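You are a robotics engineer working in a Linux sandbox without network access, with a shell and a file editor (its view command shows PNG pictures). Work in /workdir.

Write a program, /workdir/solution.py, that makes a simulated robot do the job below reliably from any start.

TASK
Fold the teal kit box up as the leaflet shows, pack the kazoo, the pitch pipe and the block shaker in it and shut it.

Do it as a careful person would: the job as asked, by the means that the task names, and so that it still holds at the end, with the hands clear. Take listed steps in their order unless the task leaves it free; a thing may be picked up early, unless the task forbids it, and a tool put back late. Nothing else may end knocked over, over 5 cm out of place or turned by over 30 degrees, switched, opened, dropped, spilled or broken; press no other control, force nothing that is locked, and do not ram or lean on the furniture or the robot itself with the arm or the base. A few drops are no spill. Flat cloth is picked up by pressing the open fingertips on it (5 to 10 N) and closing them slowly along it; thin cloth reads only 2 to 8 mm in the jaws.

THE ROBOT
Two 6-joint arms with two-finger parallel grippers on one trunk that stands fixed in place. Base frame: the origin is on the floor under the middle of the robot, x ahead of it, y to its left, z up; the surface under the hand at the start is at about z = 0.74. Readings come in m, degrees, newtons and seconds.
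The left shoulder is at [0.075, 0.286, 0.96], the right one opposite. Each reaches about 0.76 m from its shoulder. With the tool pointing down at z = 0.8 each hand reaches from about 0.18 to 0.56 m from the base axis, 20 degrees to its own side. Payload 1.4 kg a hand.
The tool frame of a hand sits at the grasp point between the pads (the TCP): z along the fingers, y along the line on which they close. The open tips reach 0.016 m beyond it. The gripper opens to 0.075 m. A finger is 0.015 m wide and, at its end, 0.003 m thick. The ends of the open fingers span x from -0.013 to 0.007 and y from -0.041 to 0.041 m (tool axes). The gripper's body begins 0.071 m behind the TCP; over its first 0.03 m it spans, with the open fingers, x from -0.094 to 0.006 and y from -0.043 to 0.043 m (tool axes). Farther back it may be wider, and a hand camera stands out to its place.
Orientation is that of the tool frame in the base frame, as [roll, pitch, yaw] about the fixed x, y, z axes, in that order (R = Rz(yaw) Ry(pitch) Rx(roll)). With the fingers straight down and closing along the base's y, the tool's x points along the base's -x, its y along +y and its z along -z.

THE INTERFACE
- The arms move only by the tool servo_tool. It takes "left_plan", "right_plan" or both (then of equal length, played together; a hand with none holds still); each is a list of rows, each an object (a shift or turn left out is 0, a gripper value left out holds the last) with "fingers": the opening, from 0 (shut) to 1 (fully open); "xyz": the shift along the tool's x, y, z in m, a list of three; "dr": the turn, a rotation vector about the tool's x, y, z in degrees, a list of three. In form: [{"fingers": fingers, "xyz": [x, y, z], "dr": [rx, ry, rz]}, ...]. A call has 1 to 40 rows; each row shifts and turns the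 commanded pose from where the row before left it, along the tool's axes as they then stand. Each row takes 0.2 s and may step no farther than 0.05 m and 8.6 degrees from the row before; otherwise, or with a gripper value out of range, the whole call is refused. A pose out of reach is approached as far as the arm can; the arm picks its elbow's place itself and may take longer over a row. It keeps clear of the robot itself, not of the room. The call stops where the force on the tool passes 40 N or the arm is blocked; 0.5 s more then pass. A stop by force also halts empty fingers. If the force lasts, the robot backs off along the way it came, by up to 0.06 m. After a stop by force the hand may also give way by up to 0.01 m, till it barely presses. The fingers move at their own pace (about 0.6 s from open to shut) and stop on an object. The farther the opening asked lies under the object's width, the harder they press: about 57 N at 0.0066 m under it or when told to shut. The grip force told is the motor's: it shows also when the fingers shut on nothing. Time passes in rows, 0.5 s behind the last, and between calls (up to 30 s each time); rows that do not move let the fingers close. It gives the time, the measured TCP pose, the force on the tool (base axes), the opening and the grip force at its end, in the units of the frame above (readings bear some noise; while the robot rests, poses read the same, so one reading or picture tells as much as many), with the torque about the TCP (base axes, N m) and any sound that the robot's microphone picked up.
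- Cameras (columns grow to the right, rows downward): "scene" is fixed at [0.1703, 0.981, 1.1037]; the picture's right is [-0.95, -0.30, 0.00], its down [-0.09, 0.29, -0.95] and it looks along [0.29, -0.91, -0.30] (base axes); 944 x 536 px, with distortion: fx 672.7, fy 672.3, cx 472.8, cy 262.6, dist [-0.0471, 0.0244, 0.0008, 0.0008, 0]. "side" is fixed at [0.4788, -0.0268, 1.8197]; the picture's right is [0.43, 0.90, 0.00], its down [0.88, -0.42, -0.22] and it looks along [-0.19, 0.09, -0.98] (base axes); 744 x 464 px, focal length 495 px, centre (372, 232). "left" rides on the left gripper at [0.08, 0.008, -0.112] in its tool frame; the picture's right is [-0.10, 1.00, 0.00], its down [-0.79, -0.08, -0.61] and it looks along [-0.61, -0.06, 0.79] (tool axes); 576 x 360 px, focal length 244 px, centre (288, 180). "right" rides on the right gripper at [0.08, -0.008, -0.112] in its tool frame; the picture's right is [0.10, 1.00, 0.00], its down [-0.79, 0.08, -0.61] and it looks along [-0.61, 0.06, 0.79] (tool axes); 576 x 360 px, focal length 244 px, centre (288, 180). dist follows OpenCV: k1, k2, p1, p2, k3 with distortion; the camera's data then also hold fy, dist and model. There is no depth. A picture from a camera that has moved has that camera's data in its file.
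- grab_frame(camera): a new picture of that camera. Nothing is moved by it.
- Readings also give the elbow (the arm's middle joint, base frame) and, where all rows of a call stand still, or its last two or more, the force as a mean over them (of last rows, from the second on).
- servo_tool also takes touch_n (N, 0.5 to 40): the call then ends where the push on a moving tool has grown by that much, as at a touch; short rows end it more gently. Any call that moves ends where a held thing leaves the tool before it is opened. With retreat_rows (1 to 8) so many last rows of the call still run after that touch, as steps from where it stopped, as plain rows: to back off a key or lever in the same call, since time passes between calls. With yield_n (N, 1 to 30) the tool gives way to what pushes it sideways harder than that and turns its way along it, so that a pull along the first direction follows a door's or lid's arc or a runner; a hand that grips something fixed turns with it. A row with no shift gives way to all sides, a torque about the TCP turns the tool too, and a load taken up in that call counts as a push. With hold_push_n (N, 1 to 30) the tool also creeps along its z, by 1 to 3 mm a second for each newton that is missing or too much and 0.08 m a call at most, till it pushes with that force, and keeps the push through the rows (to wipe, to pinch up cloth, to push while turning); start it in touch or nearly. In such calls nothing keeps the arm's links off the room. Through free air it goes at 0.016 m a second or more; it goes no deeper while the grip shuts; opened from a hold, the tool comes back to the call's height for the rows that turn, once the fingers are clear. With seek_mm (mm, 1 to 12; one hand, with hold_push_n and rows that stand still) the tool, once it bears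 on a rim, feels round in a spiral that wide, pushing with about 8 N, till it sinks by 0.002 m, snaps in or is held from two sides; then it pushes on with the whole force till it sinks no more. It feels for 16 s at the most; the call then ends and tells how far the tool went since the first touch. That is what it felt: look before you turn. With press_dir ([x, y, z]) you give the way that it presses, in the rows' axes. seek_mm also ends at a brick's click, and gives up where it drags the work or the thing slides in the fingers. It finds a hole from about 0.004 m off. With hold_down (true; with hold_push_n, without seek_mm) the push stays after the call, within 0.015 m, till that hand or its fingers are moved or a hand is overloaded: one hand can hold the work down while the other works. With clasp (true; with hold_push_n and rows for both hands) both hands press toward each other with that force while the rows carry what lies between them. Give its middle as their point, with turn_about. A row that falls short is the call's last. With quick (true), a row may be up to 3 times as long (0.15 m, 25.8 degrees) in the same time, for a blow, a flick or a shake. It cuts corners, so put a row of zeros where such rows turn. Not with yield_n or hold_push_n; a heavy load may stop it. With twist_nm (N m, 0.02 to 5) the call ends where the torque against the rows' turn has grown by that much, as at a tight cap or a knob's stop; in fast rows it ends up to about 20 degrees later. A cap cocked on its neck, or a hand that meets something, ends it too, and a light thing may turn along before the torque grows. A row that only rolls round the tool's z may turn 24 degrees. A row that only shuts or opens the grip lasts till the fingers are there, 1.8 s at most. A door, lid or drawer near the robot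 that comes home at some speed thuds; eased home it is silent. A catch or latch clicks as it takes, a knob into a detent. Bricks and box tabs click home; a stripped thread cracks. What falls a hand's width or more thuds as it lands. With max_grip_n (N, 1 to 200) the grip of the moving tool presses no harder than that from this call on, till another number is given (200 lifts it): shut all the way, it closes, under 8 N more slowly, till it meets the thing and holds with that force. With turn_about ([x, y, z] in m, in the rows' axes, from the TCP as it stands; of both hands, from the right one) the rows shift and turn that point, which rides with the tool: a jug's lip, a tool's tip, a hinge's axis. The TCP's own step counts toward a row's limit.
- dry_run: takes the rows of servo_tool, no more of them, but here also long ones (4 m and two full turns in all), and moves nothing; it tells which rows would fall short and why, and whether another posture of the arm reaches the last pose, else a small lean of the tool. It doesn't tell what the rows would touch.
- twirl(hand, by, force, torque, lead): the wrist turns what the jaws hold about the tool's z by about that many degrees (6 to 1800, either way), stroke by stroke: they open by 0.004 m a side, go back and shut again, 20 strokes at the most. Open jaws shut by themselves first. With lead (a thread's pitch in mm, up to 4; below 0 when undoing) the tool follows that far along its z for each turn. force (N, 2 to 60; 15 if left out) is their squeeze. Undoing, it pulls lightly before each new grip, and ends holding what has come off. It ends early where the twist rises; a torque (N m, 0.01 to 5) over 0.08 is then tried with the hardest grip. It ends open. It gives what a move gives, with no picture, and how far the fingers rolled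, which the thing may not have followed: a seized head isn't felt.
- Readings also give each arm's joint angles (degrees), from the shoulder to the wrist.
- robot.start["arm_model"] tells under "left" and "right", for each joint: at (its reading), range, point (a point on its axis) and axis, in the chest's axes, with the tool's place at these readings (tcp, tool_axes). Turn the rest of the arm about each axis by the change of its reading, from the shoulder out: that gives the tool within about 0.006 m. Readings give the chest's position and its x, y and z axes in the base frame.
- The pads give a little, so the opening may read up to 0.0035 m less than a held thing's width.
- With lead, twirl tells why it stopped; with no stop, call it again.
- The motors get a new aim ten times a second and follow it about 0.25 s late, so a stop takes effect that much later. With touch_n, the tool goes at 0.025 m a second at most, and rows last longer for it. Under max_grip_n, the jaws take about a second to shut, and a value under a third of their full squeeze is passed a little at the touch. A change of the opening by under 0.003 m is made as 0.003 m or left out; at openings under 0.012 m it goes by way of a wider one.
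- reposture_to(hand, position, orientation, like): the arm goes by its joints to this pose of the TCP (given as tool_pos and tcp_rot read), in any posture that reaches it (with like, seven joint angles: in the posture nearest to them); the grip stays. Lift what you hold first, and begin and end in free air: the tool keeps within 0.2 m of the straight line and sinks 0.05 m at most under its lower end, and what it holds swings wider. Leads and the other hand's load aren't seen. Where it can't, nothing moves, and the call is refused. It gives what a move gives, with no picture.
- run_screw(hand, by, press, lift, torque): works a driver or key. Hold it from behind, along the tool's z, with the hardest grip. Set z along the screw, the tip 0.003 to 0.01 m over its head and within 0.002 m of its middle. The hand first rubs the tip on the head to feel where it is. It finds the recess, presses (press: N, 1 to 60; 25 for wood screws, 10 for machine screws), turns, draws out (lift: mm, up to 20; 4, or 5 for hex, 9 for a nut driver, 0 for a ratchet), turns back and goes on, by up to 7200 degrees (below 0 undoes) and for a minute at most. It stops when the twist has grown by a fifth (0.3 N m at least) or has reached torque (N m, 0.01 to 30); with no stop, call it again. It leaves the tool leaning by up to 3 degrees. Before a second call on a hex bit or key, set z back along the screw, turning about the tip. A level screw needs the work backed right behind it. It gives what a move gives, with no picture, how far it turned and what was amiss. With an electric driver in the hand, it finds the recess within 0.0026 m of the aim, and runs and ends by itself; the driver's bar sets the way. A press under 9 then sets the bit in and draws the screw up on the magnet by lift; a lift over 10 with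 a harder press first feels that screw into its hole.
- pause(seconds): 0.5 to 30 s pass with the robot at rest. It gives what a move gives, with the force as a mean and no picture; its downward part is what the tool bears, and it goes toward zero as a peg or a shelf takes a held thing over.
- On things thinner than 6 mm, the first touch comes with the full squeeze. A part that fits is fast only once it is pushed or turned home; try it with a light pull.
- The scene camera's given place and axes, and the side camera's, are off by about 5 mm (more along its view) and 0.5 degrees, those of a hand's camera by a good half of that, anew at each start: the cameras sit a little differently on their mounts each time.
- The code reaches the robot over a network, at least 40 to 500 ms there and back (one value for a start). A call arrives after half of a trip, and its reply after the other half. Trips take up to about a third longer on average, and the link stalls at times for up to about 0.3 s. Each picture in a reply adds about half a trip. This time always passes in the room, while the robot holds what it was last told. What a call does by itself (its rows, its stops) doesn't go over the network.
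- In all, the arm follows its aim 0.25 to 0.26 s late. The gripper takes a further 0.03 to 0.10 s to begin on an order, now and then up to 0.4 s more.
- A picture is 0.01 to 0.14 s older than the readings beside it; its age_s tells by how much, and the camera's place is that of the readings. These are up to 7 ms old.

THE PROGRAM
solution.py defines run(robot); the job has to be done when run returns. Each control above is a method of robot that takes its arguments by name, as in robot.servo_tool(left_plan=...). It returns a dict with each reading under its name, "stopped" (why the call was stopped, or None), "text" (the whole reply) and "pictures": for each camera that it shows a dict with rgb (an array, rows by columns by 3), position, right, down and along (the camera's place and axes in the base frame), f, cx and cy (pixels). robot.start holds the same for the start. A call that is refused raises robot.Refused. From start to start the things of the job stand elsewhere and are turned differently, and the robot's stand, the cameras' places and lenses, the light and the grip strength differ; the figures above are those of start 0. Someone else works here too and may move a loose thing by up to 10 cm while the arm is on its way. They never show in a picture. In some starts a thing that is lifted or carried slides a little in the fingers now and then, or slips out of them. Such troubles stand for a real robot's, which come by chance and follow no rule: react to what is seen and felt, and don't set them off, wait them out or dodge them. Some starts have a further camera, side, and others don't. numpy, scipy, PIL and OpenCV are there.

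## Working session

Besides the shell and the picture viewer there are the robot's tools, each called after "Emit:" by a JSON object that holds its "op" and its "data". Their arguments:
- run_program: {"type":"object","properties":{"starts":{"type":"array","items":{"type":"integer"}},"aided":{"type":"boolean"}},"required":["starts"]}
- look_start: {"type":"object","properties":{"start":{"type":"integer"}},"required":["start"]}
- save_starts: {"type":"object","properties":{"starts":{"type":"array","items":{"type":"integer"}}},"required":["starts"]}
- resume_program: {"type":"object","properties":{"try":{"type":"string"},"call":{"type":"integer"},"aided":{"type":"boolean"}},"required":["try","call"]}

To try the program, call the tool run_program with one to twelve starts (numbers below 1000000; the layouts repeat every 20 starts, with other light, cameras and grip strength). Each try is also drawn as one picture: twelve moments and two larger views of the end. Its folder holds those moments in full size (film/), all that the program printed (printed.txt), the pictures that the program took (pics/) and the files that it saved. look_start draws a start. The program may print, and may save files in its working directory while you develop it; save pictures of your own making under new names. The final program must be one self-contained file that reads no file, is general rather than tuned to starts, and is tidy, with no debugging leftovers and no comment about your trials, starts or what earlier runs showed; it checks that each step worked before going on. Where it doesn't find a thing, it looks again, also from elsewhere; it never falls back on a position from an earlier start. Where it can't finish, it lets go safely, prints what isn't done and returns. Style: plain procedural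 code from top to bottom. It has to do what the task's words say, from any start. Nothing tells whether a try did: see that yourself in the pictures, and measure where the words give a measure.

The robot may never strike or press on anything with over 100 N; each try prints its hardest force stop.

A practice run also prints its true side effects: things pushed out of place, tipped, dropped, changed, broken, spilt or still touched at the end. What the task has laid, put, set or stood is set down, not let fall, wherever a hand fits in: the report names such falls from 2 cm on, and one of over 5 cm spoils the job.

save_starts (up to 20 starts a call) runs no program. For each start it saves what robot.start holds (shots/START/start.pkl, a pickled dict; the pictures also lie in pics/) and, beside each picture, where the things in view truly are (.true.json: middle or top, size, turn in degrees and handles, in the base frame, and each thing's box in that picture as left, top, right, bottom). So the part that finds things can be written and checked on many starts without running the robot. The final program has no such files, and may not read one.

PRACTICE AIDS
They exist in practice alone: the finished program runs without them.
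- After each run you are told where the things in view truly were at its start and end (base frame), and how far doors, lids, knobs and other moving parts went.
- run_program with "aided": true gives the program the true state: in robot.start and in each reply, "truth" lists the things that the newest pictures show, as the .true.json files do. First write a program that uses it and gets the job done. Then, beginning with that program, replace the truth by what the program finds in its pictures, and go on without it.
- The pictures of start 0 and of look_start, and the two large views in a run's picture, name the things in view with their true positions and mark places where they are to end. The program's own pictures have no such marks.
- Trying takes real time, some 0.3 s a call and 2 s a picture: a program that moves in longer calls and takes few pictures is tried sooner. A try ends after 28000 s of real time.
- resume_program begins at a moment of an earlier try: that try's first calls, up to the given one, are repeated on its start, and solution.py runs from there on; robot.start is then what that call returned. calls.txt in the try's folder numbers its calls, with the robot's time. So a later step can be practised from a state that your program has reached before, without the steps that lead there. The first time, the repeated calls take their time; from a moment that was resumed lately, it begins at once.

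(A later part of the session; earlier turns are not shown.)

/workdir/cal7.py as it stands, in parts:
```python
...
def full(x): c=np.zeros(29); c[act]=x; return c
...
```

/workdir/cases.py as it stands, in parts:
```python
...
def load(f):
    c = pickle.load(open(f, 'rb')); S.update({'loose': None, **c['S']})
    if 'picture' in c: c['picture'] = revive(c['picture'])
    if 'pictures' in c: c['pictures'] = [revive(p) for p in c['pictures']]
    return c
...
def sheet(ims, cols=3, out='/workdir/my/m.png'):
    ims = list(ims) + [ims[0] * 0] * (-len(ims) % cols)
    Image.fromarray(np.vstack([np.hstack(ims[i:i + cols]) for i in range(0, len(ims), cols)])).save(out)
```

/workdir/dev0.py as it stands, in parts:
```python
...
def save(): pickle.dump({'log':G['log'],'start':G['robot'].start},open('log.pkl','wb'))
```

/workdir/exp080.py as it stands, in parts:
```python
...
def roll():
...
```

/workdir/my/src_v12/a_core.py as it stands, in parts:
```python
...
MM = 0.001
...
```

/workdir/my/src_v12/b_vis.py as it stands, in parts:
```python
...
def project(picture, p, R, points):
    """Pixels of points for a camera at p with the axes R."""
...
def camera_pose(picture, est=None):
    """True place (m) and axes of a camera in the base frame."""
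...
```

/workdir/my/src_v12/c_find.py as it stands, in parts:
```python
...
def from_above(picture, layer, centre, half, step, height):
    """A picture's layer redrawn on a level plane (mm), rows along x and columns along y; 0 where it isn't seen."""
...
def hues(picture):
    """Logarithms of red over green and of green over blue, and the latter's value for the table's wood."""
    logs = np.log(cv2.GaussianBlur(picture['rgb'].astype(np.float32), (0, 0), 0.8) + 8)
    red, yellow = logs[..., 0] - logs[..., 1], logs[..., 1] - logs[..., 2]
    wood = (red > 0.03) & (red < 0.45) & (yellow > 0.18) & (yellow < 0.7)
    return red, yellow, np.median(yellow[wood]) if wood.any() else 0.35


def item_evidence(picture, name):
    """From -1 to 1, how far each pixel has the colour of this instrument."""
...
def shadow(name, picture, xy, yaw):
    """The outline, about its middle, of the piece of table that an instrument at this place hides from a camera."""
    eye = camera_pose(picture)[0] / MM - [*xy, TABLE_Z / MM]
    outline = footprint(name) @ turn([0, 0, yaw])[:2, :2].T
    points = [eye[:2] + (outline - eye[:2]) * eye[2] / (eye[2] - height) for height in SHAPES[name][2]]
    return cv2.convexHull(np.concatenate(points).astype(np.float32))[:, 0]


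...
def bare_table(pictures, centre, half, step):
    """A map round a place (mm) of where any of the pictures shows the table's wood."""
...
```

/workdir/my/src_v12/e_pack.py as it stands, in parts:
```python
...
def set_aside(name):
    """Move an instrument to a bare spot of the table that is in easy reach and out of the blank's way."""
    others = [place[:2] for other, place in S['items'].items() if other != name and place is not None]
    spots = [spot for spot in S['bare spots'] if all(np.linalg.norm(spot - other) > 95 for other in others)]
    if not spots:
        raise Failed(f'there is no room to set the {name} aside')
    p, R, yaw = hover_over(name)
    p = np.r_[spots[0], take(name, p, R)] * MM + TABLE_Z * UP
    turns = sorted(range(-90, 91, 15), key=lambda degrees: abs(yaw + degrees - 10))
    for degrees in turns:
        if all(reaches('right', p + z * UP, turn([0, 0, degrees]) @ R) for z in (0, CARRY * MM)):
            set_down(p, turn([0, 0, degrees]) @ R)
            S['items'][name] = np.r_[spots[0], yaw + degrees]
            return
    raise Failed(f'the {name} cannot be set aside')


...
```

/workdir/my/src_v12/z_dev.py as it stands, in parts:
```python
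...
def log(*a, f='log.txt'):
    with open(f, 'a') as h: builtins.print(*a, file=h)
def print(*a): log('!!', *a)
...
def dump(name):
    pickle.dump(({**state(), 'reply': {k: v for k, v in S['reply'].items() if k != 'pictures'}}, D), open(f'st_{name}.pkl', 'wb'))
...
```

```bash
cd /workdir && cat my/sv.py; cat src/z_dev.py; cat spots.py
```

```text
exec(open('/workdir/cases.py').read())
import sys
def show(f,k=0):
    c=load(glob.glob(f'/workdir/runs/{f}')[-1]); p=c['pictures'][k]; n=c['name']; e=item_evidence(p,n)*p['usable']
    r=spot_item(n,c['pictures'],*c['args']); t=c['true']; P,R=camera_pose(p)
    uv=project(p,P,R,np.array([t[0]*MM,t[1]*MM,.755])).astype(int); z=2
    im=cv2.resize(p['rgb'],None,fx=z,fy=z,interpolation=cv2.INTER_CUBIC); cs,_=cv2.findContours((cv2.resize(e,None,fx=z,fy=z)>0).astype(np.uint8),cv2.RETR_LIST,cv2.CHAIN_APPROX_NONE); cv2.drawContours(im,cs,-1,(255,0,255),1)
    if r is not None:
        o=shadow(n,p,r[:2],r[2])+r[:2]; cv2.polylines(im,[(project(p,P,R,np.c_[o*MM,np.full(len(o),.74)])*z).astype(np.int32)],True,(0,255,0),1)
    return cv2.getRectSubPix(im,(380,380),tuple((uv*z).astype(float)))
if __name__=='__main__': sheet([show(f) for f in sys.argv[1:]],3)


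# ---------------------------------------------------------------- DEV ONLY
import pickle, os, re, builtins, sys, time as _time
from PIL import Image
np.set_printoptions(precision=1, suppress=True, linewidth=200)
TN = {'left side': 'near side', 'right side': 'far side', 'left front ear': 'near front ear', 'right front ear': 'far front ear',
      'left back ear': 'near back ear', 'right back ear': 'far back ear', 'left lid wing': 'near wing', 'right lid wing': 'far wing'}
SHORT = {'near side': 'nS', 'far side': 'fS', 'near front ear': 'nFE', 'far front ear': 'fFE', 'near back ear': 'nBE', 'far back ear': 'fBE',
         'front wall': 'FW', 'wall top': 'WT', 'inner wall': 'IW', 'back wall': 'BW', 'lid': 'L', 'near wing': 'nW', 'far wing': 'fW', 'lid flap': 'LF'}
D = {'n': 0, 'truth': {}, 'calls': 0, 'fresh': set(), 'last': {}, 't0': _time.time(), 'notes': []}
def log(*a, f='log.txt'):
    with open(f, 'a') as h: builtins.print(*a, file=h)
def print(*a): log('!!', *a)
def true_angles(): return {n: t['now'] for n, t in D['truth'].items() if 'now' in t}
def true_box():
    b = D['truth'].get('teal kit box'); return np.array([b['centre'][0] * 1000, b['centre'][1] * 1000, b['yaw']]) if b else np.full(3, np.nan)
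def true_item(n):
    b = D['truth'].get(n); return np.array([b['centre'][0] * 1000, b['centre'][1] * 1000, b['yaw'] % 180, b['centre'][2] * 1000 - 740, b['tilt']]) if b else np.full(5, np.nan)
def angs(a): return ' '.join(f'{SHORT[n]}{v:.0f}' for n, v in a.items() if abs(v) > 0.5)
class Spy:
    def __init__(s, robot): s.r = robot; s.start = robot.start; s.Refused = robot.Refused; s.see(robot.start)
    def see(s, r):
        D['fresh'] = set()
        for t in r.get('truth') or []:
            n = t['name'].replace('teal kit box ', ''); D['truth'][TN.get(n, n)] = t; D['fresh'].add(TN.get(n, n))
    def __getattr__(s, k):
        def f(**kw):
            r = getattr(s.r, k)(**kw)
            if k == 'dry_run':
                D['dry'] = D.get('dry', 0) + 1; D['calls'] += D.get('drycount', 1)
                if 'short' in r['text']: log('   dry', sys._getframe(3).f_code.co_name, r['text'][:170], f='trace.txt')
                return r
            D['calls'] += 1; s.see(r)
            if k == 'grab_frame': return r
            if 'out of reach' in r['text'] or r['stopped']: log('   TEXT', ' / '.join(l for l in r['text'].splitlines() if 'reach' in l or 'stop' in l)[:330])
            fr, chain = sys._getframe(1), []
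            while fr and fr.f_code.co_name != 'run':
                if fr.f_code.co_name not in ('send', 'play', 'move', 'w', 'wait', '<listcomp>', '_look', '_pinch', 'exp', 'go'): chain.append(f'{fr.f_code.co_name}:{fr.f_lineno}')
                fr = fr.f_back
            keep_, S['reply'] = S['reply'], r
            a = true_angles(); ch = {n: v for n, v in a.items() if abs(v - D['last'].get(n, 0)) > 0.7}; D['last'].update(ch)
            hs = [h for h in HANDS if h + '_plan' in kw]
            log(D['calls'], f"{r['time']:.0f}s", '<'.join(chain[:2]), '|', ' '.join(f'{SHORT[n]}{v:.0f}' for n, v in ch.items()), '| B', true_box(),
                *[f"| {h[0]}{tip_in_box(h)} g{gap_of(h):.1f}/{r[h + '_grasp_force']:.0f} F{(np.array(r[h + '_force']) @ box_frame()[1]).round()}" for h in hs],
                *[l for l in r['text'].splitlines() if 'heard' in l], r['stopped'] or '', f='trace.txt')
            if D.get('pinch') and k == 'servo_tool':
                ph, crease = 'left', D['pinch']; inward = np.cross([*PANELS[crease][2], 0.0], UP); y = box_frame()[1].T @ tip_pose(ph)[1][:, 1]
                i = (tip_in_box(ph) - [*PANELS[crease][1], 0]) @ inward + abs(y @ inward) * gap_of(ph) / 2
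                if r[ph + '_force'][2] > 8: D['notes'].append(f"i{i:.0f} g{gap_of(ph):.0f} F{r[ph + '_force'][2]:.0f} A{a.get(crease, 0):.0f}" + (f"+{a.get('wall top', 0):.0f}" if crease == 'inner wall' else ''))
            S['reply'] = keep_
            for l in r['text'].splitlines():
                if 'heard' in l: log('   SOUND', l)
            return r
        return f
def say(tag='', hands=()):
    log(f"[{D['calls']} {S['reply']['time']:.0f}s real {_time.time() - D['t0']:.0f}] {tag} |", angs(true_angles()), '| box', true_box(),
        *[f"| {h[0]} {tip_in_box(h)} g{gap_of(h):.1f}" for h in hands])
def overlay(c, p, R, ang, s=1.0):
    im = cv2.resize(c['rgb'], None, fx=s, fy=s, interpolation=cv2.INTER_CUBIC)
    for n, (A, t) in panel_frames(ang).items():
        o = np.array(PANELS[n][3]) @ A[:, :2].T + t + np.sign((p - t) @ A[:, 2]) * CARD / 2 * A[:, 2]
        cv2.polylines(im, [np.clip(((project(c, p, R, o) + .5) * s - .5) * 8, -1e5, 1e5).astype(np.int32)], True, (255, 0, 0), 1, cv2.LINE_AA, 3)
    return im
def shot(cam, tag=''):
    c = S['robot'].grab_frame(camera=cam)['pictures'][cam]; im = c['rgb']
    if cam not in HANDS:
        o, B = box_frame(); ctr = o + B @ [0, D.get('focus', 0), 0.05]; uv = project(c, c['position'], camera_axes(c), ctr); w = 0.27 * c['f'] / np.linalg.norm(ctr - c['position'])
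        im = np.array(Image.fromarray(im).resize((640, 400), Image.BICUBIC) if w > 400 else Image.fromarray(im).crop((int(uv[0] - w), int(uv[1] - w * .625), int(uv[0] + w), int(uv[1] + w * .625))).resize((640, 400), Image.BICUBIC))
    keep(im, tag)
def keep(im, tag):
    os.makedirs('v', exist_ok=True); Image.fromarray(im).save(f"v/{D['calls']:03d}_{tag.replace(' ', '_')}.png")
def state(): return {k: v for k, v in S.items() if k != 'robot'}
def dump(name):
    pickle.dump(({**state(), 'reply': {k: v for k, v in S['reply'].items() if k != 'pictures'}}, D), open(f'st_{name}.pkl', 'wb'))
def restore(robot, path):
    s, d = pickle.load(open(path, 'rb')); S.update({'loose': None, 'source': None, 'again': False, **s}); D.update(d, t0=_time.time()); S['robot'] = Spy(robot)
def slim(p): return {**{k: v for k, v in p.items() if k not in ('usable', 'level', 'share', 'green', 'teal', 'rgb')}, 'png': cv2.imencode('.png', p['rgb'])[1]}
def save_case(kind, obj):
    os.makedirs('c', exist_ok=True); D['n'] += 1; pickle.dump(obj, open(f"c/{kind}_{D['calls']:03d}_{D['n']}.pkl", 'wb'))
_fit_box, _spot_item, _pinch, _begin, _free, _let_go = fit_box, spot_item, pinch, begin, free_table_beyond, let_go
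def fit_box(picture, creases=()):
    before = pickle.loads(pickle.dumps({k: S[k] for k in ('est', 'cov', 'angles', 'arm', 'loose')})); S['fit'] = None
    ok = _fit_box(picture, creases); f = S['fit']; a = true_angles()
    save_case('fit', dict(S=before, picture=slim(picture), creases=list(creases), angles=a, box=true_box(), ok=ok))
    log(f"  {D['calls']} fit {picture['hand'][0]} {'ok' if ok else 'BAD'}", *([f'{f[3]}/{f[5]} d{f[6][:3].round()}', ' '.join(f'{SHORT[c]}{f[2][c]:.0f}/{a.get(c, np.nan):.0f}(n{n})' for c, n in zip(creases, f[7]))] if f else []),
        'box', S['est'][BOX].round(), 'err', (S['est'][BOX] - true_box()).round())
    return ok
def spot_item(name, pictures, centre, half, step):
    r = _spot_item(name, pictures, centre, half, step); t = true_item(name)
    if name not in ITEMS: return r
    save_case('spot', dict(S={k: S[k] for k in ('est', 'cov', 'angles', 'arm')}, pictures=[slim(p) for p in pictures], name=name, args=(centre, half, step), true=t))
    if r is not None or not np.abs(t[:2] - centre).max() > half: log(f"  {D['calls']} spot {name[:5]} n{len(pictures)}", r, 'true', t)
    return r
def pinch(name, *a):
    D['pinch'] = name; D['notes'] = []
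    try: _pinch(name, *a)
    finally: D['pinch'] = None; log('     pinch', SHORT[name], ' | '.join(D['notes']), f"bias {S['landing'].get(name, 0):.0f}")
def begin(robot): _begin(Spy(robot))
_lid_opening = lid_opening
def lid_opening():
    r = _lid_opening(); a = true_angles(); log(f"  {D['calls']} LID open {r:.0f} true {180 - a['lid'] - a['back wall']:.1f} LF{a['lid flap']:.0f}"); return r
def free_table_beyond(pictures):
    r = _free(pictures); l = D['truth'].get('leaflet')
    save_case('free', dict(S={k: S[k] for k in ('est', 'cov', 'angles', 'arm')}, pictures=[slim(p) for p in pictures], leaflet=l))
    log(f'  room {r:.0f}', l and (l['centre'], l['size'], l['yaw'])); return r
def let_go():
    say('FAILED', HANDS); shot('scene', 'failed'); _let_go()
def _wrap(i, step):
    def w():
        step(); say(f'== {i} {step.__name__}'); dump(str(i))
        if i >= 7: shot('scene', step.__name__); dump(str(i))
        log(f"   resume {i} at {D['calls']}")
    return w
STEPS = [(what, _wrap(i, step)) for i, (what, step) in enumerate(STEPS)]
_run = run
def go(robot, first=0, last=99, path=None):
    global STEPS, begin
    STEPS = STEPS[first:last + 1]
    if path: begin = lambda robot: restore(robot, path)
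    _run(robot)
def run(robot):
    import traceback
    try: exp(robot)
    except Exception as e:
        log('ERR', repr(e), [f'{f.name}:{f.line[:70]}' for f in traceback.extract_tb(e.__traceback__)[1:]][-4:])
        try: say('end'); shot('scene', 'err')
        except Exception: pass
def same_start(run, step): return f"/workdir/runs/{run:03d}_start{os.getcwd().split('start')[-1]}/st_{step}.pkl"
exec(open('/workdir/cases.py').read())
import sys
from multiprocessing import Pool
cv2.setNumThreads(1)
_m=match_shape; L={}
def match_shape(*a): r=_m(*a); L['r'].append(r); return r
def one(f):
    c=load(f); L['r']=[]; g=spot_item(c['name'],c['pictures'],*c['args']); r=np.array(max(L['r'][1:])); r[3]=g[2] if g is not None else np.nan; t=c['true']; L['rough']=L['r'][0][0]
    return f.split('runs/')[1].replace('/c/spot','').replace('start','')[:-4],c['name'],len(c['pictures']),c['args'][1],r[0],r[1:3]-t[:2],(r[3]-t[2]+90)%180-90,np.abs(t[:2]-c['args'][0]).max()<c['args'][1],round(float(L['rough']),2)
fs=[f for p in sys.argv[1:] for f in sorted(glob.glob(f'/workdir/runs/{p}/c/spot_*'))]
fs=[f for f in fs if not ('087_' in f and int(f.split('spot_')[1][:3])>700)]
R=Pool(2).map(one,fs)
for n in ITEMS:
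    tp=sorted([r for r in R if r[1]==n and np.linalg.norm(r[5])<35],key=lambda r:r[4]); fp=sorted([r for r in R if r[1]==n and not np.linalg.norm(r[5])<35],key=lambda r:-r[4])
    print(n,len(tp),len(fp),'missed',[(r[0],r[3]) for r in fp if r[7]][:6])
    print('  low ',[(r[0],r[2],r[3],round(float(r[4]),2),r[8]) for r in tp[:5]]); print('  fp  ',[(r[0],r[2],r[3],round(float(r[4]),2),r[8]) for r in fp[:4]])
    if n!='pitch pipe': print('  yaw close',np.round(sorted(abs(r[6]) for r in tp if r[3]==150)[-6:]),'far',np.round(sorted(abs(r[6]) for r in tp if r[3]>150)[-6:]))
```

```bash
cd /workdir && cat src/a_core.py
```

```text
import re
from itertools import product

import cv2
import numpy as np
from scipy.ndimage import map_coordinates
from scipy.spatial.transform import Rotation

HANDS = ('left', 'right')
MM = 0.001
TABLE_Z = 0.74
JOINTS = [0, 1, 3, 4, 5, 6]                               # the six real joints among the seven readings
FRICTION_LAG = np.array([0.25, 0.8, 0.35, 0.25, 0.4, 0.35])  # degrees by which a moving joint trails its aim
STIFFNESS = np.array([70, 68, 70, 16, 10, 10.0])          # N m per radian by which a joint is held off its aim
SAG = np.array([0, 0.05, 0.1, 0.25, 0.03, 0])             # degrees of unread give per N m of weight
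ERRORS = np.array([1, 1, 1.5, 2.5, 2.2, 3.5, 3, 3, 3, 0.3, 0.3, 0.3, 3, 3, 3])   # usual sizes of an arm's part of est
TIP = np.array([0, 0, 0.018])                             # fingertip in the tool frame
ROOT = np.array([-0.087, 0, -0.057])                      # corner of the fingers' broad roots
HAND_CORNERS = [np.array(corner) * MM for corner in product((-94, 100), (-50, 50), (-90, -200))]  # from the fingertips
UP = np.array([0, 0, 1.0])
NO_PUSH = np.zeros(3)
WORK_X, FRONT_Y, LID_Y = 365, 100, 40                     # mm: where the box is slid to fold its front, and then its lid

# What the program knows. est holds, per hand, six joint offsets (degrees), the camera's shift (mm) and
# turn (degrees) on its mount and the shift (mm) of the arm's base, and then the box's x, y (mm) and yaw (degrees).
S = {}
CAL = {'left': slice(0, 15), 'right': slice(15, 30)}
BOX = slice(30, 33)


class Failed(Exception):
    """A step could not be done."""


class Stopped(Failed):
    """A move was stopped by a jolt, or because the fingers lost touch with what was between them."""


# ---------------------------------------------------------------- geometry

def turn(v):
    """Rotation matrix of a rotation vector given in degrees."""
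    return cv2.Rodrigues(np.radians(np.asarray(v, float)))[0]


def turn_of(R):
    """Rotation vector, in degrees, of a rotation matrix."""
    return Rotation.from_matrix(R).as_rotvec(degrees=True)


def unit(v):
    v = np.asarray(v, float)
    return v / np.linalg.norm(v)


def aim(yaw, lean=(0, 0)):
    """Tool orientation: fingers down, camera looking towards yaw, then turned about x and y by lean."""
    return turn([lean[0], lean[1], 0]) @ turn([0, 0, yaw]) @ np.diag([-1.0, 1, -1])


def box_frame(place=None):
    """Origin (middle of the box's floor, on the table) and axes of the box; its +y points to the lid."""
    x, y, yaw = S['est'][BOX] if place is None else place
    return np.array([x * MM, y * MM, TABLE_Z]), turn([0, 0, yaw])


def at(xyz, R, fingers=None, push=(0, 0, 0)):
    """A waypoint from the fingertips' place (mm), orientation, opening (mm) and push (N) in the box's frame."""
    origin, axes = box_frame()
    return origin + axes @ np.asarray(xyz, float) * MM, axes @ R, fingers, axes @ push


# ---------------------------------------------------------------- arms

def load_arm(start, hand):
    model = start['arm_model'][hand]
    chest, axes = np.array(start['chest position']), np.array(start['chest axes']).T
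    return {'at': np.array(model['at'])[JOINTS], 'range': np.array(model['range'])[JOINTS],
            'point': np.array(model['point'])[JOINTS] @ axes.T + chest,
            'axis': np.array([axes @ unit(model['axis'][j]) for j in JOINTS]),
            'tcp': axes @ model['tcp'] + chest,
            'R': Rotation.from_matrix(axes @ np.array(model['tool_axes']).T).as_matrix()}


def forward(hand, q):
    """TCP position and orientation, and the joints' points and axes, at the joint angles q."""
    arm = S['arm'][hand]
    R, t, points, axes = np.eye(3), np.zeros(3), [], []
    for point, axis, angle in zip(arm['point'], arm['axis'], q - arm['at']):
        points.append(R @ point + t)
        axes.append(R @ axis)
        Q = turn(axis * angle)
        t, R = R @ (point - Q @ point) + t, R @ Q
    return R @ arm['tcp'] + t, R @ arm['R'], np.array(points), np.array(axes)


def inverse(hand, p, R, q, limits=None):
    """Joint angles near q for a TCP pose, and by how much (m) they miss it."""
    limits = S['arm'][hand]['range'] + [-2, 2] if limits is None else limits
    q = np.array(q, float)
    for _ in range(40):
        here, axes_here, points, axes = forward(hand, q)
        miss = np.r_[p - here, 0.1 * np.radians(turn_of(R @ axes_here.T))]
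        if np.linalg.norm(miss) < 2e-5:
            break
        J = np.r_[np.cross(axes, here - points).T, 0.1 * axes.T]
        J *= np.where(J.T @ miss < 0, q > limits[:, 0], q < limits[:, 1])   # a joint at its end can't help
        step = np.degrees(np.linalg.solve(J.T @ J + 1e-5 * np.eye(6), J.T @ miss))
        q = np.clip(q + step * min(1, 15 / (abs(step).max() + 1e-9)), limits[:, 0], limits[:, 1])
    return q, np.linalg.norm(miss)


def offsets(hand, q, est=None):
    """True joint angles less the read ones: a fixed part and the give under the arm's weight."""
    p, R, points, axes = forward(hand, q)
    weights = [((points[1] + points[2]) / 2, 13, 2), ((points[2] + points[3]) / 2, 10, 3),
               (points[4], 5, 4), (p + R @ [-0.044, 0, -0.12], 10, 6)]
    torque = np.zeros(6)
    for where, newtons, joints in weights:
        arms = where - points[:joints]
        torque[:joints] += newtons * (arms[:, 0] * axes[:joints, 1] - arms[:, 1] * axes[:joints, 0])
    return (S['est'] if est is None else est)[CAL[hand]][:6] + SAG * torque


def true_forward(hand, q, est=None):
    """Like forward, but where the arm truly stands at the joint readings q."""
    p, R, points, axes = forward(hand, q + offsets(hand, q, est))
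    shift = (S['est'] if est is None else est)[CAL[hand]][12:] * MM
    return p + shift, R, points + shift, axes


def read_pose(hand):
    reply = S['reply']
    return (np.array(reply[hand + '_tool_pos']),
            Rotation.from_euler('xyz', reply[hand + '_tcp_rot'], degrees=True).as_matrix())


def read_joints(hand):
    return inverse(hand, *read_pose(hand), np.array(S['reply'][hand + '_joint angles'])[JOINTS])[0]


def tip_pose(hand):
    """Where the fingertips truly are, in the base frame."""
    p, R = true_forward(hand, read_joints(hand))[:2]
    return p + R @ TIP, R


def tip_in_box(hand):
    origin, axes = box_frame()
    return (tip_pose(hand)[0] - origin) @ axes / MM


def gap_of(hand):
    return S['reply'][hand + '_finger_gap'] / MM


def joints_for(hand, p, R, q):
    """The joint readings at which the fingertips truly have this pose."""
    tcp, shift = p - R @ TIP - S['est'][CAL[hand]][12:] * MM, offsets(hand, q)
    true, miss = inverse(hand, tcp, R, q + shift, S['arm'][hand]['range'] + shift[:, None] + [1.5, -1.5])
    return true - offsets(hand, true), miss


def take_up(hand):
    """Start counting the hand's commands from where it stands."""
    q = read_joints(hand)
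    S['hand'][hand] = {'command': read_pose(hand), 'goal': tip_pose(hand), 'push': NO_PUSH, 'q': q,
                       'lead': np.zeros(6), 'travels': 0}


def resync(hand, gain):
    """In free air, take this share of the joints' error for an error in where the command lies; tell it as joint angles."""
    state = S['hand'][hand]
    aimed = state['q'] + FRICTION_LAG * state['lead'] + gain * (read_joints(hand) - state['q'])
    state['command'] = forward(hand, aimed)[:2]
    return aimed


def expect_errors(hand):
    """The joints may be off by degrees, but the base is then shifted so that the tool reads about true in front of it."""
    arm = S['arm'][hand]
    q = inverse(hand, np.array([0.4, 0.9 * arm['point'][0][1], 0.85]), aim(0), arm['at'])[0]
    p, _, points, axes = forward(hand, q)
    effect = np.eye(15)
    effect[12:, :6] = -np.radians(np.cross(axes, p - points)).T / MM
    S['est'][CAL[hand]][12:] = effect[12:, :6] @ offsets(hand, q)
    S['cov'][CAL[hand], CAL[hand]] = effect @ np.diag(ERRORS ** 2) @ effect.T


def begin(robot):
    S.update(robot=robot, reply=robot.start, arm={hand: load_arm(robot.start, hand) for hand in HANDS}, hand={},
             bearing=dict.fromkeys(HANDS, TIP), est=np.zeros(33), cov=np.zeros((33, 33)), mounted=[],
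             angles={}, landing={}, clicks=0, loose=None, items={}, source=None, again=False)
    for hand in HANDS:
        expect_errors(hand)
        take_up(hand)
    box_may_have_moved(30, 8)


def row_to(hand, q, fingers, longest=1):
    """The row that takes the hand's command towards the joint angles q, by at most so many times a row's limit."""
    state = S['hand'][hand]
    p0, R0 = state['command']
    p, R = forward(hand, q)[:2]
    shift, twist = R0.T @ (p - p0), turn_of(R0.T @ R)
    share = longest / max(longest, np.linalg.norm(shift) / 0.049, np.linalg.norm(twist) / 8.5)
    row = {'xyz': (share * shift).tolist(), 'dr': (share * twist).tolist()}
    if fingers is not None:
        row['fingers'] = float(np.clip(fingers / 75, 0, 1))
    state['command'] = p0 + share * (p - p0), R0 @ turn(share * twist)
    return row


def step_to(hand, q, fingers, push):
    """The row to the joint angles q, with each joint aimed ahead by what friction and the push hold it back."""
    state = S['hand'][hand]
    p, R, points, axes = true_forward(hand, q)
    give = np.degrees(np.cross(axes, p + R @ S['bearing'][hand] - points) @ push / STIFFNESS)
    state['lead'] = np.clip(state['lead'] + (q - state['q']) / 0.2, -1, 1)
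    state.update(q=q, goal=(p + R @ TIP, R), push=push)
    return row_to(hand, q + FRICTION_LAG * state['lead'] + give, fingers)


def solve(hand, poses):
    """Joint angles and openings along these fingertip poses; a hand that stands at a joint's end may stay there."""
    q, path = S['hand'][hand]['q'], []
    slack = 0.004 + joints_for(hand, *S['hand'][hand]['goal'], q)[1]
    for p, R, fingers, push in poses:
        q, miss = joints_for(hand, p, R, q)
        if miss > slack:
            raise Failed(f'the {hand} hand cannot reach {p.round(3).tolist()}')
        path.append((q, fingers, push))
    return path


def play(paths, grip=None):
    """Send joint paths of equal length, 40 rows to a call."""
    for first in range(0, len(next(iter(paths.values()))), 40):
        send({hand: [step_to(hand, *row) for row in path[first:first + 40]] for hand, path in paths.items()}, grip)


def travel(hand, *waypoints):
    """Go through free air by the joints."""
    q0, path = S['hand'][hand]['q'], []
    for q, fingers, push in solve(hand, waypoints):
        n = int(np.ceil(max(np.linalg.norm((q - q0) * [1.2, 1.2, 1, 0, 0, 0]) / 3.5, abs(q - q0).sum() / 8, abs(q - q0).max() / 5.5, 0.1)))
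        path += [(q0 + (q - q0) * i / n, fingers, push) for i in range(1, n + 1)]
        q0 = q
    play({hand: path})
    S['hand'][hand]['travels'] += 1
    resync(hand, max(0.2, 1 / S['hand'][hand]['travels']))


def move(step=30, angle=6, rest=0, grip=None, **paths):
    """Move one hand or both together through waypoints (position, orientation, opening in mm or None)."""
    legs = max(len(path) for path in paths.values())
    last = {hand: (*S['hand'][hand]['goal'], S['hand'][hand]['push']) for hand in paths}
    poses = {hand: [] for hand in paths}
    for k in range(legs):
        ends = {hand: path[min(k, len(path) - 1)] for hand, path in paths.items()}
        turns = {hand: turn_of(last[hand][1].T @ ends[hand][1]) for hand in paths}
        n = int(np.ceil(max(max(np.linalg.norm(ends[hand][0] - last[hand][0]) / MM / step,
                                np.linalg.norm(turns[hand]) / angle,
                                np.linalg.norm(ends[hand][3] - last[hand][2]) / 3, 0.1) for hand in paths)))
        for hand, (p, R, fingers, push) in ends.items():
            p0, R0, push0 = last[hand]
            poses[hand] += [(p0 + (p - p0) * s, R0 @ turn(turns[hand] * s), fingers, push0 + (push - push0) * s)
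                            for s in np.arange(1, n + 1) / n]
            last[hand] = p, R, push
    play({hand: solve(hand, poses[hand] + poses[hand][-1:] * rest) for hand in paths}, grip)


def insist(hand, waypoints, **how):
    """Move through waypoints, and go on after the stops that the springy card sets off."""
    for waypoint in waypoints:
        for _ in range(4):
            try:
                move(**how, **{hand: [waypoint]})
                break
            except Stopped:
                pass


def listen(reply):
    """Keep a call's readings, and count the clicks that it heard."""
    S['reply'] = reply
    S['clicks'] += sum(line.count('click') for line in reply['text'].splitlines() if 'heard' in line)
    return reply


def send(rows, grip=None):
    """Make one call. A stop also takes the push off a hand that holds the box, so that is put on again."""
    limit = {} if grip is None else {'max_grip_n': grip}
    try:
        reply = listen(S['robot'].servo_tool(**{hand + '_plan': plan for hand, plan in rows.items()}, **limit))
        shortfalls = [float(metres) for metres in re.findall(r'short by ([\d.]+) m', reply['text'])]
        stop, trouble = reply['stopped'], max(shortfalls, default=0) > 0.012 and 'out of reach'
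        for hand in rows:
            if f'{hand} hand out of reach' in reply['text']:   # the robot counts on from the turn that it has reached
                S['hand'][hand].update(command=(S['hand'][hand]['command'][0], read_pose(hand)[1]), travels=0)
    except S['robot'].Refused as why:
        stop, trouble = None, why
    if stop or trouble:
        pushes = {hand: S['hand'][hand]['push'] for hand in HANDS if stop and hand not in rows and holds(hand)}
        for hand in HANDS if stop else rows:
            take_up(hand)
        for hand, push in pushes.items():
            move(**{hand: [(*S['hand'][hand]['goal'], None, push)]})
        raise (Stopped if stop else Failed)(f'a move was cut short ({stop or trouble})')


def wait(seconds):
    listen(S['robot'].pause(seconds=seconds))


def settle(hand):
    """In free air, trim the command till the fingertips stand as near their goal as the sticking joints allow."""
    state = S['hand'][hand]
    for _ in range(3):
        if np.linalg.norm(tip_pose(hand)[0] - state['goal'][0]) < 2.5 * MM:
            break
        error, aimed = state['q'] - read_joints(hand), resync(hand, 0.6)
        state['lead'] = np.where(abs(error) > 0.35, np.sign(error), state['lead'])
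        change = state['q'] + FRICTION_LAG * state['lead'] - aimed
        send({hand: [row_to(hand, aimed + share * change, None) for share in (0.3, 0.6, 0.85, 1)]})


def close_on(hand, newtons):
    """Shut the fingers with this force, and tell the opening (mm) at which they stop."""
    for _ in range(3):
        before = gap_of(hand)
        try:
            send({hand: [{'fingers': 0}]}, newtons)
        except Stopped:
            continue
        if abs(gap_of(hand) - before) < 0.5:
            break
    return gap_of(hand)


def outward(hand, p):
    """The level direction from the arm's base to a place."""
    return unit([*(p - S['arm'][hand]['point'][0])[:2], 0])


def clears_trunk(hand, p, R):
    """Whether the hand keeps clear of the robot's own body in this pose; near it, the robot is asked."""
    if min((p + R @ corner)[0] for corner in HAND_CORNERS) > 0.24:
        return True
    state = S['hand'][hand]
    command, q = state['command'], joints_for(hand, p - [0.01, 0, 0.004], R, state['q'])[0]
    rows = [row_to(hand, state['q'] + (q - state['q']) * i / 9, 75, 10) for i in range(1, 10)]
    state['command'] = command
    return not re.search(r'short: row [\d, ]*9', S['robot'].dry_run(**{hand + '_plan': rows})['text'])


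def reaches(hand, p, R):
    """Whether the arm takes this pose with room to spare, neither stretched nor cramped."""
    wrist = p - 0.2 * R[:, 2] - S['arm'][hand]['point'][0]
    return (np.linalg.norm(wrist[:2]) > 0.22
            and joints_for(hand, p + 0.012 * outward(hand, p), R, S['hand'][hand]['q'])[1] < 0.0005
            and clears_trunk(hand, p, R))


def leant(hand, places, R):
    """The orientation R, leant to or from the arm's base as little as lets it reach all these places."""
    across = np.cross(outward(hand, np.mean(places, 0)), UP)
    for lean in sorted(range(-44, 70, 4), key=abs):
        if all(reaches(hand, p, turn(across * lean) @ R) for p in places):
            return turn(across * lean) @ R
    raise Failed(f'the {hand} hand cannot reach {places[0].round(3).tolist()}')


def tipped(hand, waypoints):
    """The least turn, about the line on which the fingers close, that brings these waypoints within reach."""
    for degrees in (0, -5, 5, -10, 10, -15, 15, -20, 20, -25, -30):
        if all(reaches(hand, p, R @ turn([0, degrees, 0])) for p, R, *_ in waypoints):
            return turn([0, degrees, 0])
    raise Failed(f'the {hand} hand cannot reach {waypoints[0][0].round(3).tolist()}')


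def lift(hand, height=75, fingers=None):
    """Take the push off and go straight up till the fingertips are at least this high."""
    p, R = S['hand'][hand]['goal']
    above = np.r_[p[:2], max(p[2], TABLE_Z + height * MM)]
    insist(hand, [(p, R, fingers, NO_PUSH)], grip=200, rest=0 if fingers is None else 2)
    S['bearing'][hand] = TIP
    insist(hand, [(above, leant(hand, [above], R), fingers, NO_PUSH)], step=15)


def park(hand):
    """Take a hand up and out to its own side."""
    side = 1 if hand == 'left' else -1
    if S['hand'][hand]['goal'][0][2] < TABLE_Z + 0.07:
        lift(hand, 90)
    travel(hand, (np.array([0.32, side * 0.42, 0.98]), aim(side * 15, (0, -10)), 0, NO_PUSH))


def holds(hand):
    return S['hand'][hand]['push'][2] < -5


def hold_down(hand, xyz, R, newtons=13):
    """Press the shut fingertips on a spot of the box, and leave them there."""
    places = [at(np.add(xyz, (0, 0, z)), R)[0] for z in (75, 10, 0)]
    R = leant(hand, places, at(xyz, R)[1])
    travel(hand, (places[0], R, 0, NO_PUSH))
    move(step=15, **{hand: [(places[1], R, 0, NO_PUSH)]})
    settle(hand)
    move(step=3, **{hand: [(places[2], R, 0, -push * UP) for push in (0, 1.5, 3, 3, 4.5, newtons)]})
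```

```bash
cd /workdir && cat cases.py; cat > my/u1.py <<'E'
exec(open('/workdir/cases.py').read())
import sys
c=load(sorted(glob.glob(f'/workdir/runs/{sys.argv[1]}'))[-1]); n=c['name']; t=c['true']; out=[]
for p in c['pictures']:
    e=item_evidence(p,n)*p['usable']; P,R=camera_pose(p)
    uv=project(p,P,R,np.array([t[0]*MM,t[1]*MM,.77])).astype(int)
    im=p['rgb'].copy(); cs,_=cv2.findContours((e>0).astype(np.uint8),cv2.RETR_LIST,cv2.CHAIN_APPROX_NONE); cv2.drawContours(im,cs,-1,(255,0,255),1)
    red,yel,wood=hues(p)
    if 0<=uv[0]<im.shape[1] and 0<=uv[1]<im.shape[0]: print(uv, p['rgb'][uv[1],uv[0]], 'red %.2f yel %.2f wood %.2f'%(red[uv[1],uv[0]],yel[uv[1],uv[0]],wood), 'tealblur %.2f'%cv2.blur(p['teal'],(151,151))[uv[1],uv[0]])
    cv2.circle(im,tuple(int(v) for v in uv),40,(0,255,0),1); out.append(im)
sheet(out,2)
E
python3 my/u1.py '104_start67/c/spot_597*'
```

```text
import pickle, glob, numpy as np
exec(''.join(open(f).read() for f in sorted(glob.glob('/workdir/src/[a-y]*.py'))))
from PIL import Image
np.set_printoptions(precision=2, suppress=True, linewidth=200)
def revive(p):
    p = dict(p); p['rgb'] = cv2.imdecode(p.pop('png'), 1); hand = p['hand']
    q = prepared(p); q['hand'] = hand
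    if hand: q['usable'] = beside_gripper(q, q['gap']); q['teal'] = q['teal'] * q['usable']
    return q
def load(f):
    c = pickle.load(open(f, 'rb')); S.update({'loose': None, **c['S']})
    if 'picture' in c: c['picture'] = revive(c['picture'])
    if 'pictures' in c: c['pictures'] = [revive(p) for p in c['pictures']]
    return c
def overlay(c, p, R, ang, s=1.0, col=(255, 0, 0)):
    im = cv2.resize(c['rgb'], None, fx=s, fy=s, interpolation=cv2.INTER_CUBIC)
    for n, (A, t) in panel_frames(ang).items():
        o = np.array(PANELS[n][3]) @ A[:, :2].T + t + np.sign((p - t) @ A[:, 2]) * CARD / 2 * A[:, 2]
        cv2.polylines(im, [np.clip(((project(c, p, R, o) + .5) * s - .5) * 8, -1e5, 1e5).astype(np.int32)], True, col, 1, cv2.LINE_AA, 3)
    return im
def sheet(ims, cols=3, out='/workdir/my/m.png'):
    ims = list(ims) + [ims[0] * 0] * (-len(ims) % cols)
    Image.fromarray(np.vstack([np.hstack(ims[i:i + cols]) for i in range(0, len(ims), cols)])).save(out)
[393 211] [13 10 12] red 0.11 yel -0.05 wood 0.34 tealblur -0.30
[226 227] [61 32 22] red 0.54 yel 0.26 wood 0.34 tealblur -0.28
[408 164] [80 35 20] red 0.73 yel 0.45 wood 0.35 tealblur -0.65
[493  49] [64 22  8] red 0.88 yel 0.68 wood 0.35 tealblur -0.99
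[219 200] [33 34 33] red -0.01 yel 0.00 wood 0.35 tealblur -0.41
[542 167] [63 25 11] red 0.79 yel 0.58 wood 0.34 tealblur -0.98
```

View /workdir/my/m.png

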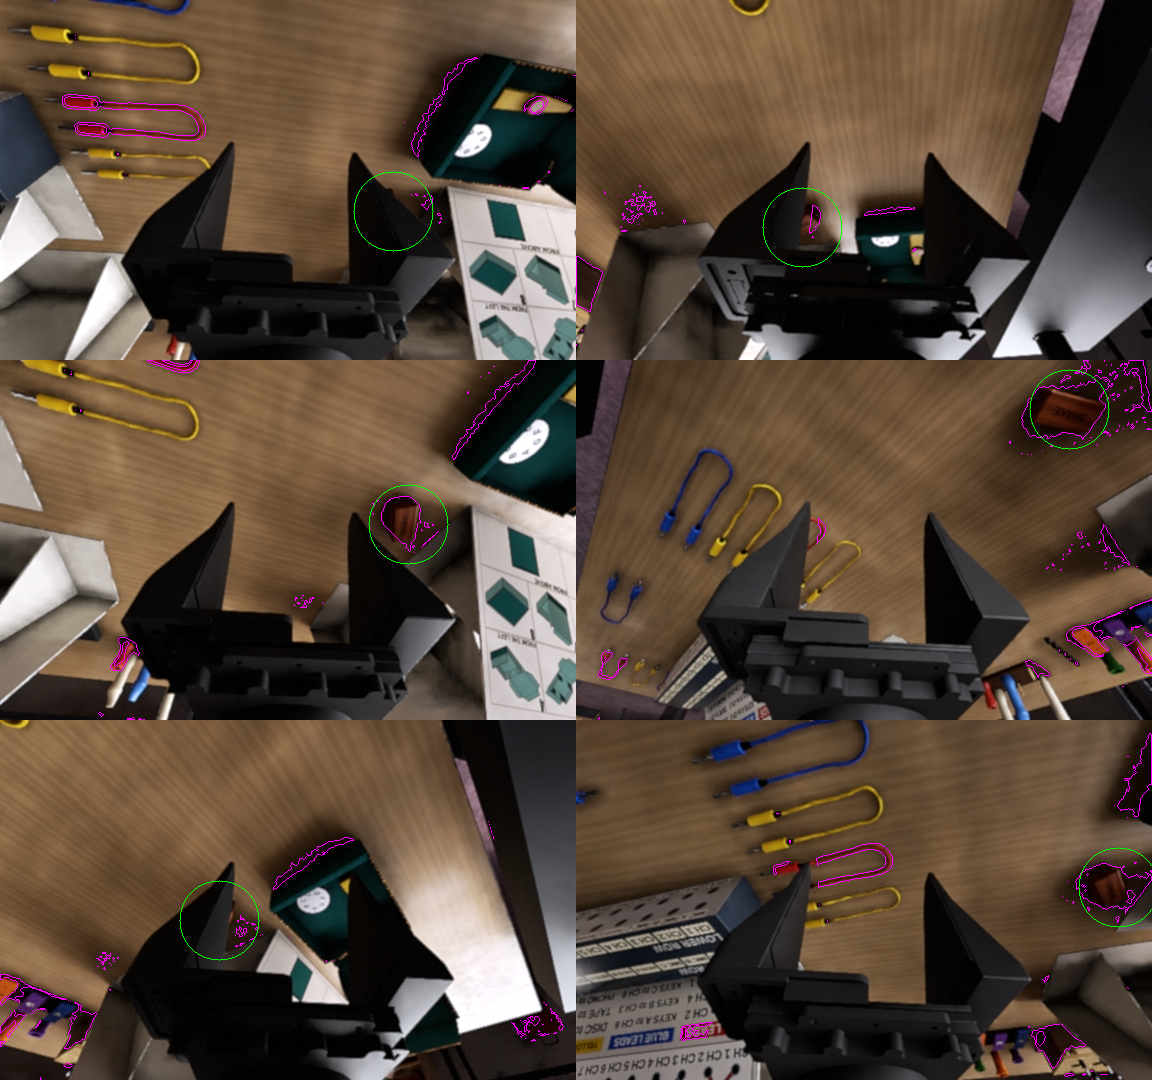

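```bash
cd /workdir && ls shots | head -50; cat > my/u2.py <<'E'
import json,glob,numpy as np
for s in range(20):
    T={}
    for f in glob.glob(f'/workdir/shots/{s}/pics/*.true.json'):
        j=json.load(open(f)); j=j if isinstance(j,list) else j.get('things',j)
        for t in j: T[t['name']]=t
    print(s,' | '.join(f"{n[:5]} {np.round(np.array(T[n]['centre'][:2])*1000)} {T[n]['yaw']:.0f}" for n in ('teal kit box','kazoo','pitch pipe','block shaker','leaflet') if n in T))
print(list(T))
E
python3 my/u2.py; ls runs/*/c/spot_* | wc -l; nproc
```

```text
0
1
10
11
12
13
14
15
16
17
18
19
2
3
4
5
6
7
8
9
0 teal  [450. 160.] -3 | kazoo [ 480. -272.] -97 | pitch [270. -79.] 146 | block [498. -82.] 129
1 teal  [292. -78.] 6 | kazoo [ 223. -314.] -73 | pitch [ 320. -317.] 89 | block [ 429. -406.] 8
2 teal  [378. 158.] 11 | kazoo [ 453. -155.] -132 | pitch [569. -71.] 15 | block [473. -63.] 17
3 teal  [302.  80.] 4 | kazoo [ 207. -195.] -138 | pitch [ 566. -137.] -70 | block [ 337. -183.] -142
4 teal  [391.  55.] 30 | kazoo [ 284. -300.] 66 | pitch [ 558. -140.] 61 | block [ 508. -235.] 60
5 teal  [290. 202.] 29 | kazoo [ 502. -173.] -157 | pitch [ 234. -122.] 150 | block [548. -45.] -26
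6 teal  [482. 163.] 24 | kazoo [415. -81.] -4 | pitch [ 545. -192.] -105 | block [706. -77.] 180
7 teal  [311. 119.] -3 | kazoo [ 350. -164.] -100 | pitch [ 553. -202.] 152 | block [551. -72.] -151
8 teal  [433. 174.] -3 | kazoo [333. -59.] 142 | pitch [ 452. -118.] -1 | block [ 588. -124.] -3
9 teal  [392. -92.] -8 | kazoo [ 240. -278.] 141 | pitch [ 529. -315.] 5 | block [ 327. -362.] -92
10 teal  [384. 251.] -10 | kazoo [ 447. -129.] -170 | pitch [426. -13.] -10 | block [290.  -6.] 150
11 teal  [321.  20.] -15 | kazoo [ 266. -290.] -101 | pitch [ 479. -306.] 161 | block [ 452. -212.] -53
12 teal  [360. 215.] 21 | kazoo [ 305. -216.] 131 | pitch [376. -81.] 48 | block [485. -54.] -6
13 teal  [365. 103.] -3 | kazoo [ 323. -196.] 91 | pitch [ 555. -205.] 166 | block [ 412. -341.] -123 | leafl [610.  89.] -91
14 teal  [400. 243.] 4 | kazoo [ 466. -213.] 8 | pitch [467. -30.] -28 | block [ 332. -147.] -2
15 teal  [326. 117.] 20 | kazoo [ 452. -233.] 64 | pitch [ 243. -270.] 179 | block [ 248. -138.] -145
16 teal  [302. 129.] 3 | kazoo [ 296. -254.] 32 | pitch [ 200. -140.] -154 | block [ 425. -207.] 19 | leafl [566. 144.] -85
17 teal  [330. 119.] -16 | kazoo [ 412. -300.] 136 | pitch [ 351. -132.] -118 | block [ 535. -151.] -61 | leafl [611. 128.] -91
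18 teal  [386. 136.] 6 | kazoo [ 342. -276.] 56 | pitch [ 460. -216.] 15 | block [ 340. -111.] 96
19 teal  [486. 101.] -1 | kazoo [ 383. -263.] 102 | pitch [ 653. -277.] 177 | block [ 598. -159.] 72
['teal kit box', 'kazoo', 'teal kit box inside', 'pitch pipe', 'block shaker', 'teal kit box left side', 'teal kit box left front ear', 'teal kit box left back ear', 'teal kit box front wall', 'teal kit box inner wall', 'teal kit box wall top', 'teal kit box back wall', 'teal kit box left lid wing', 'teal kit box right side', 'teal kit box right front ear', 'blue patch lead']
1605
2
```

```bash
cd /workdir && cat > my/u3.py <<'E'
exec(open('/workdir/cases.py').read())
import sys
run=sys.argv[1]
fs=sorted(glob.glob(f'/workdir/runs/{run}/c/spot_0*')); first=fs[0].split('spot_')[1][:3]
st,_=pickle.load(open(f'/workdir/runs/{run}/st_0.pkl','rb')); print(st['items'],len(st['bare spots']),np.array(st['bare spots'])[::max(1,len(st['bare spots'])//12)].tolist())
c=load(fs[0]); P=c['pictures']; centre,half,step=np.array([410,-290]),180,1
out=[]
for p in P:
    red,yellow,wood=hues(p); wooden = (yellow > 0.5 * wood) & (yellow < 0.85) & (red > 0) & (red < 0.75 * yellow + 0.04)
    im=np.stack([from_above(p,p['rgb'][...,k].astype(np.float32),centre,half,step,0) for k in range(3)],-1).astype(np.uint8); out.append(im)
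out.append(np.repeat((bare_table(P,centre,half,step)*255).astype(np.uint8)[...,None],3,2))
sheet(out,3)
E
python3 my/u3.py 104_start61; for r in runs/104_start* runs/101_start* runs/099_start*; do python3 - <<E
import pickle
st,_=pickle.load(open('$r/st_0.pkl','rb')); print('$r'[5:],len(st['bare spots']),end=' | ')
E
done
```

```text
{'pitch pipe': array([ 317. , -321.5,    0. ]), 'kazoo': array([ 220. , -322.5,  288. ]), 'block shaker': array([ 425., -410.,    9.])} 393 [[355, -305], [335, -320], [335, -335], [365, -350], [335, -355], [355, -365], [345, -370], [445, -360], [465, -355], [335, -385], [475, -360], [465, -375], [470, -390]]
104_start60 686 | 104_start61 393 | 104_start63 958 | 104_start64 1332 | 104_start66 506 | 104_start67 876 | 104_start69 436 | 104_start71 1168 | 104_start73 1153 | 104_start74 672 | 104_start77 1084 | 104_start79 769 | 101_start20 750 | 101_start22 855 | 101_start25 567 | 101_start28 779 | 101_start30 714 | 101_start32 730 | 101_start36 824 | 101_start37 1115 | 101_start38 928 | 101_start41 442 | 101_start43 995 | 101_start55 923 | 099_start1 425 | 099_start11 1176 | 099_start13 1216 | 099_start14 646 | 099_start15 943 | 099_start24 1343 | 099_start25 1113 | 099_start26 467 | 099_start29 454 | 099_start3 1071 | 099_start39 749 | 099_start7 1291 | 
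```

View /workdir/my/m.png

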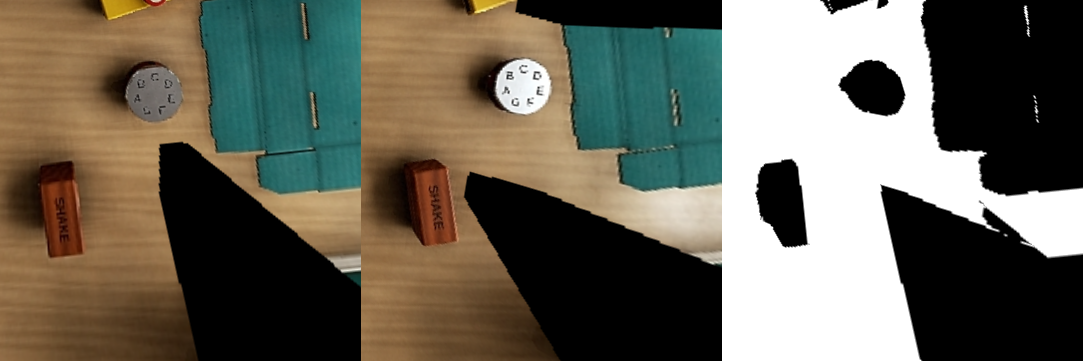

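```bash
cd /workdir && cat > my/u4.py <<'E'
exec(open('/workdir/cases.py').read())
from multiprocessing import Pool
cv2.setNumThreads(1)
def one(f):
    c=pickle.load(open(f,'rb'))
    if c['name']!='block shaker' or np.isnan(c['true'][0]) or c['true'][4]>3: return None
    c=load(f); t=c['true']; out=[]
    if t[3]>16.5: return None
    for p in c['pictures'][-2:]:
        red,yel,wood=hues(p); g=np.log(cv2.GaussianBlur(p['rgb'][...,1].astype(np.float32),(0,0),0.8)+8)
        w=(red > 0.03) & (red < 0.45) & (yel > 0.18) & (yel < 0.7); g0=np.median(g[w])
        L=[from_above(p,l.astype(np.float32),t[:2],100,1.5,0) for l in (red,yel,g-g0,np.ones_like(g))]
        o=shadow('block shaker',p,t[:2],t[2]); m=np.zeros(L[0].shape,np.uint8); cv2.fillPoly(m,[np.round(o[:,::-1]/1.5+100/1.5).astype(np.int32)],1)
        # refine the position on the redness
        ev=(L[0]-.75*L[1]).astype(np.float32); best=max((float((np.roll(m,(a,b),(0,1))*ev).sum()),a,b) for a in range(-8,9) for b in range(-8,9)); m=np.roll(m,best[1:],(0,1))
        ok=L[3]>0.99; ins=(cv2.erode(m,np.ones((5,5)))>0)&ok; ring=(cv2.dilate(m,np.ones((25,25)))>0)&~(cv2.dilate(m,np.ones((9,9)))>0)&ok
        if ins.sum()<300: continue
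        X=np.stack(L[:3],-1); r=np.random.default_rng(0)
        out.append((f,wood,g0,X[ins][r.choice(ins.sum(),150)],X[ring][r.choice(ring.sum(),300)]))
    return out
fs=[f for r in ('09[3-9]*','10*') for f in sorted(glob.glob(f'/workdir/runs/{r}/c/spot_*'))]
R=[x for r in Pool(2).map(one,fs) if r for x in r]; pickle.dump(R,open('/workdir/my/shk.pkl','wb')); print(len(R))
im=np.full((600,900,3),255,np.uint8)
def pt(x): return int(450+x[2]*200),int(450-(x[0]-.75*x[1])*700)
for k,col in ((4,(0,0,255)),(3,(255,0,0))):
    for r in R:
        for x in r[k][:80]: cv2.circle(im,pt(x),0,col,-1)
for v in (0,.04,.1,.2,.3,.4): cv2.line(im,(0,int(450-v*700)),(900,int(450-v*700)),(0,0,0),1); cv2.putText(im,str(v),(2,int(448-v*700)),0,.4,(0,0,0))
for v in (-2,-1.5,-1,-.5,0,.5,1): cv2.line(im,(int(450+v*200),0),(int(450+v*200),600),(160,160,160),1); cv2.putText(im,str(v),(int(452+v*200),595),0,.4,(0,0,0))
Image.fromarray(im).save('/workdir/my/m.png')
E
time python3 my/u4.py
```

```text
multiprocessing.pool.RemoteTraceback: 
"""
Traceback (most recent call last):
  File "/workdir/my/u4.py", line 12, in one
    L=[from_above(p,l.astype(np.float32),t[:2],100,1.5,0) for l in (red,yel,g-g0,np.ones_like(g))]
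       ~~~~~~~~~~^^^^^^^^^^^^^^^^^^^^^^^^^^^^^^^^^^^^^^^^
  File "<string>", line 771, in from_above
  File "<string>", line 588, in camera_pose
  File "<string>", line 129, in true_forward
ValueError: operands could not be broadcast together with shapes (3,) (0,) 
"""

The above exception was the direct cause of the following exception:

Traceback (most recent call last):
  File "/workdir/my/u4.py", line 22, in <module>
    R=[x for r in Pool(2).map(one,fs) if r for x in r]; pickle.dump(R,open('/workdir/my/shk.pkl','wb')); print(len(R))
                  ~~~~~~~~~~~^^^^^^^^
ValueError: operands could not be broadcast together with shapes (3,) (0,) 

real	0m3.938s
user	0m6.122s
sys	0m1.125s
```

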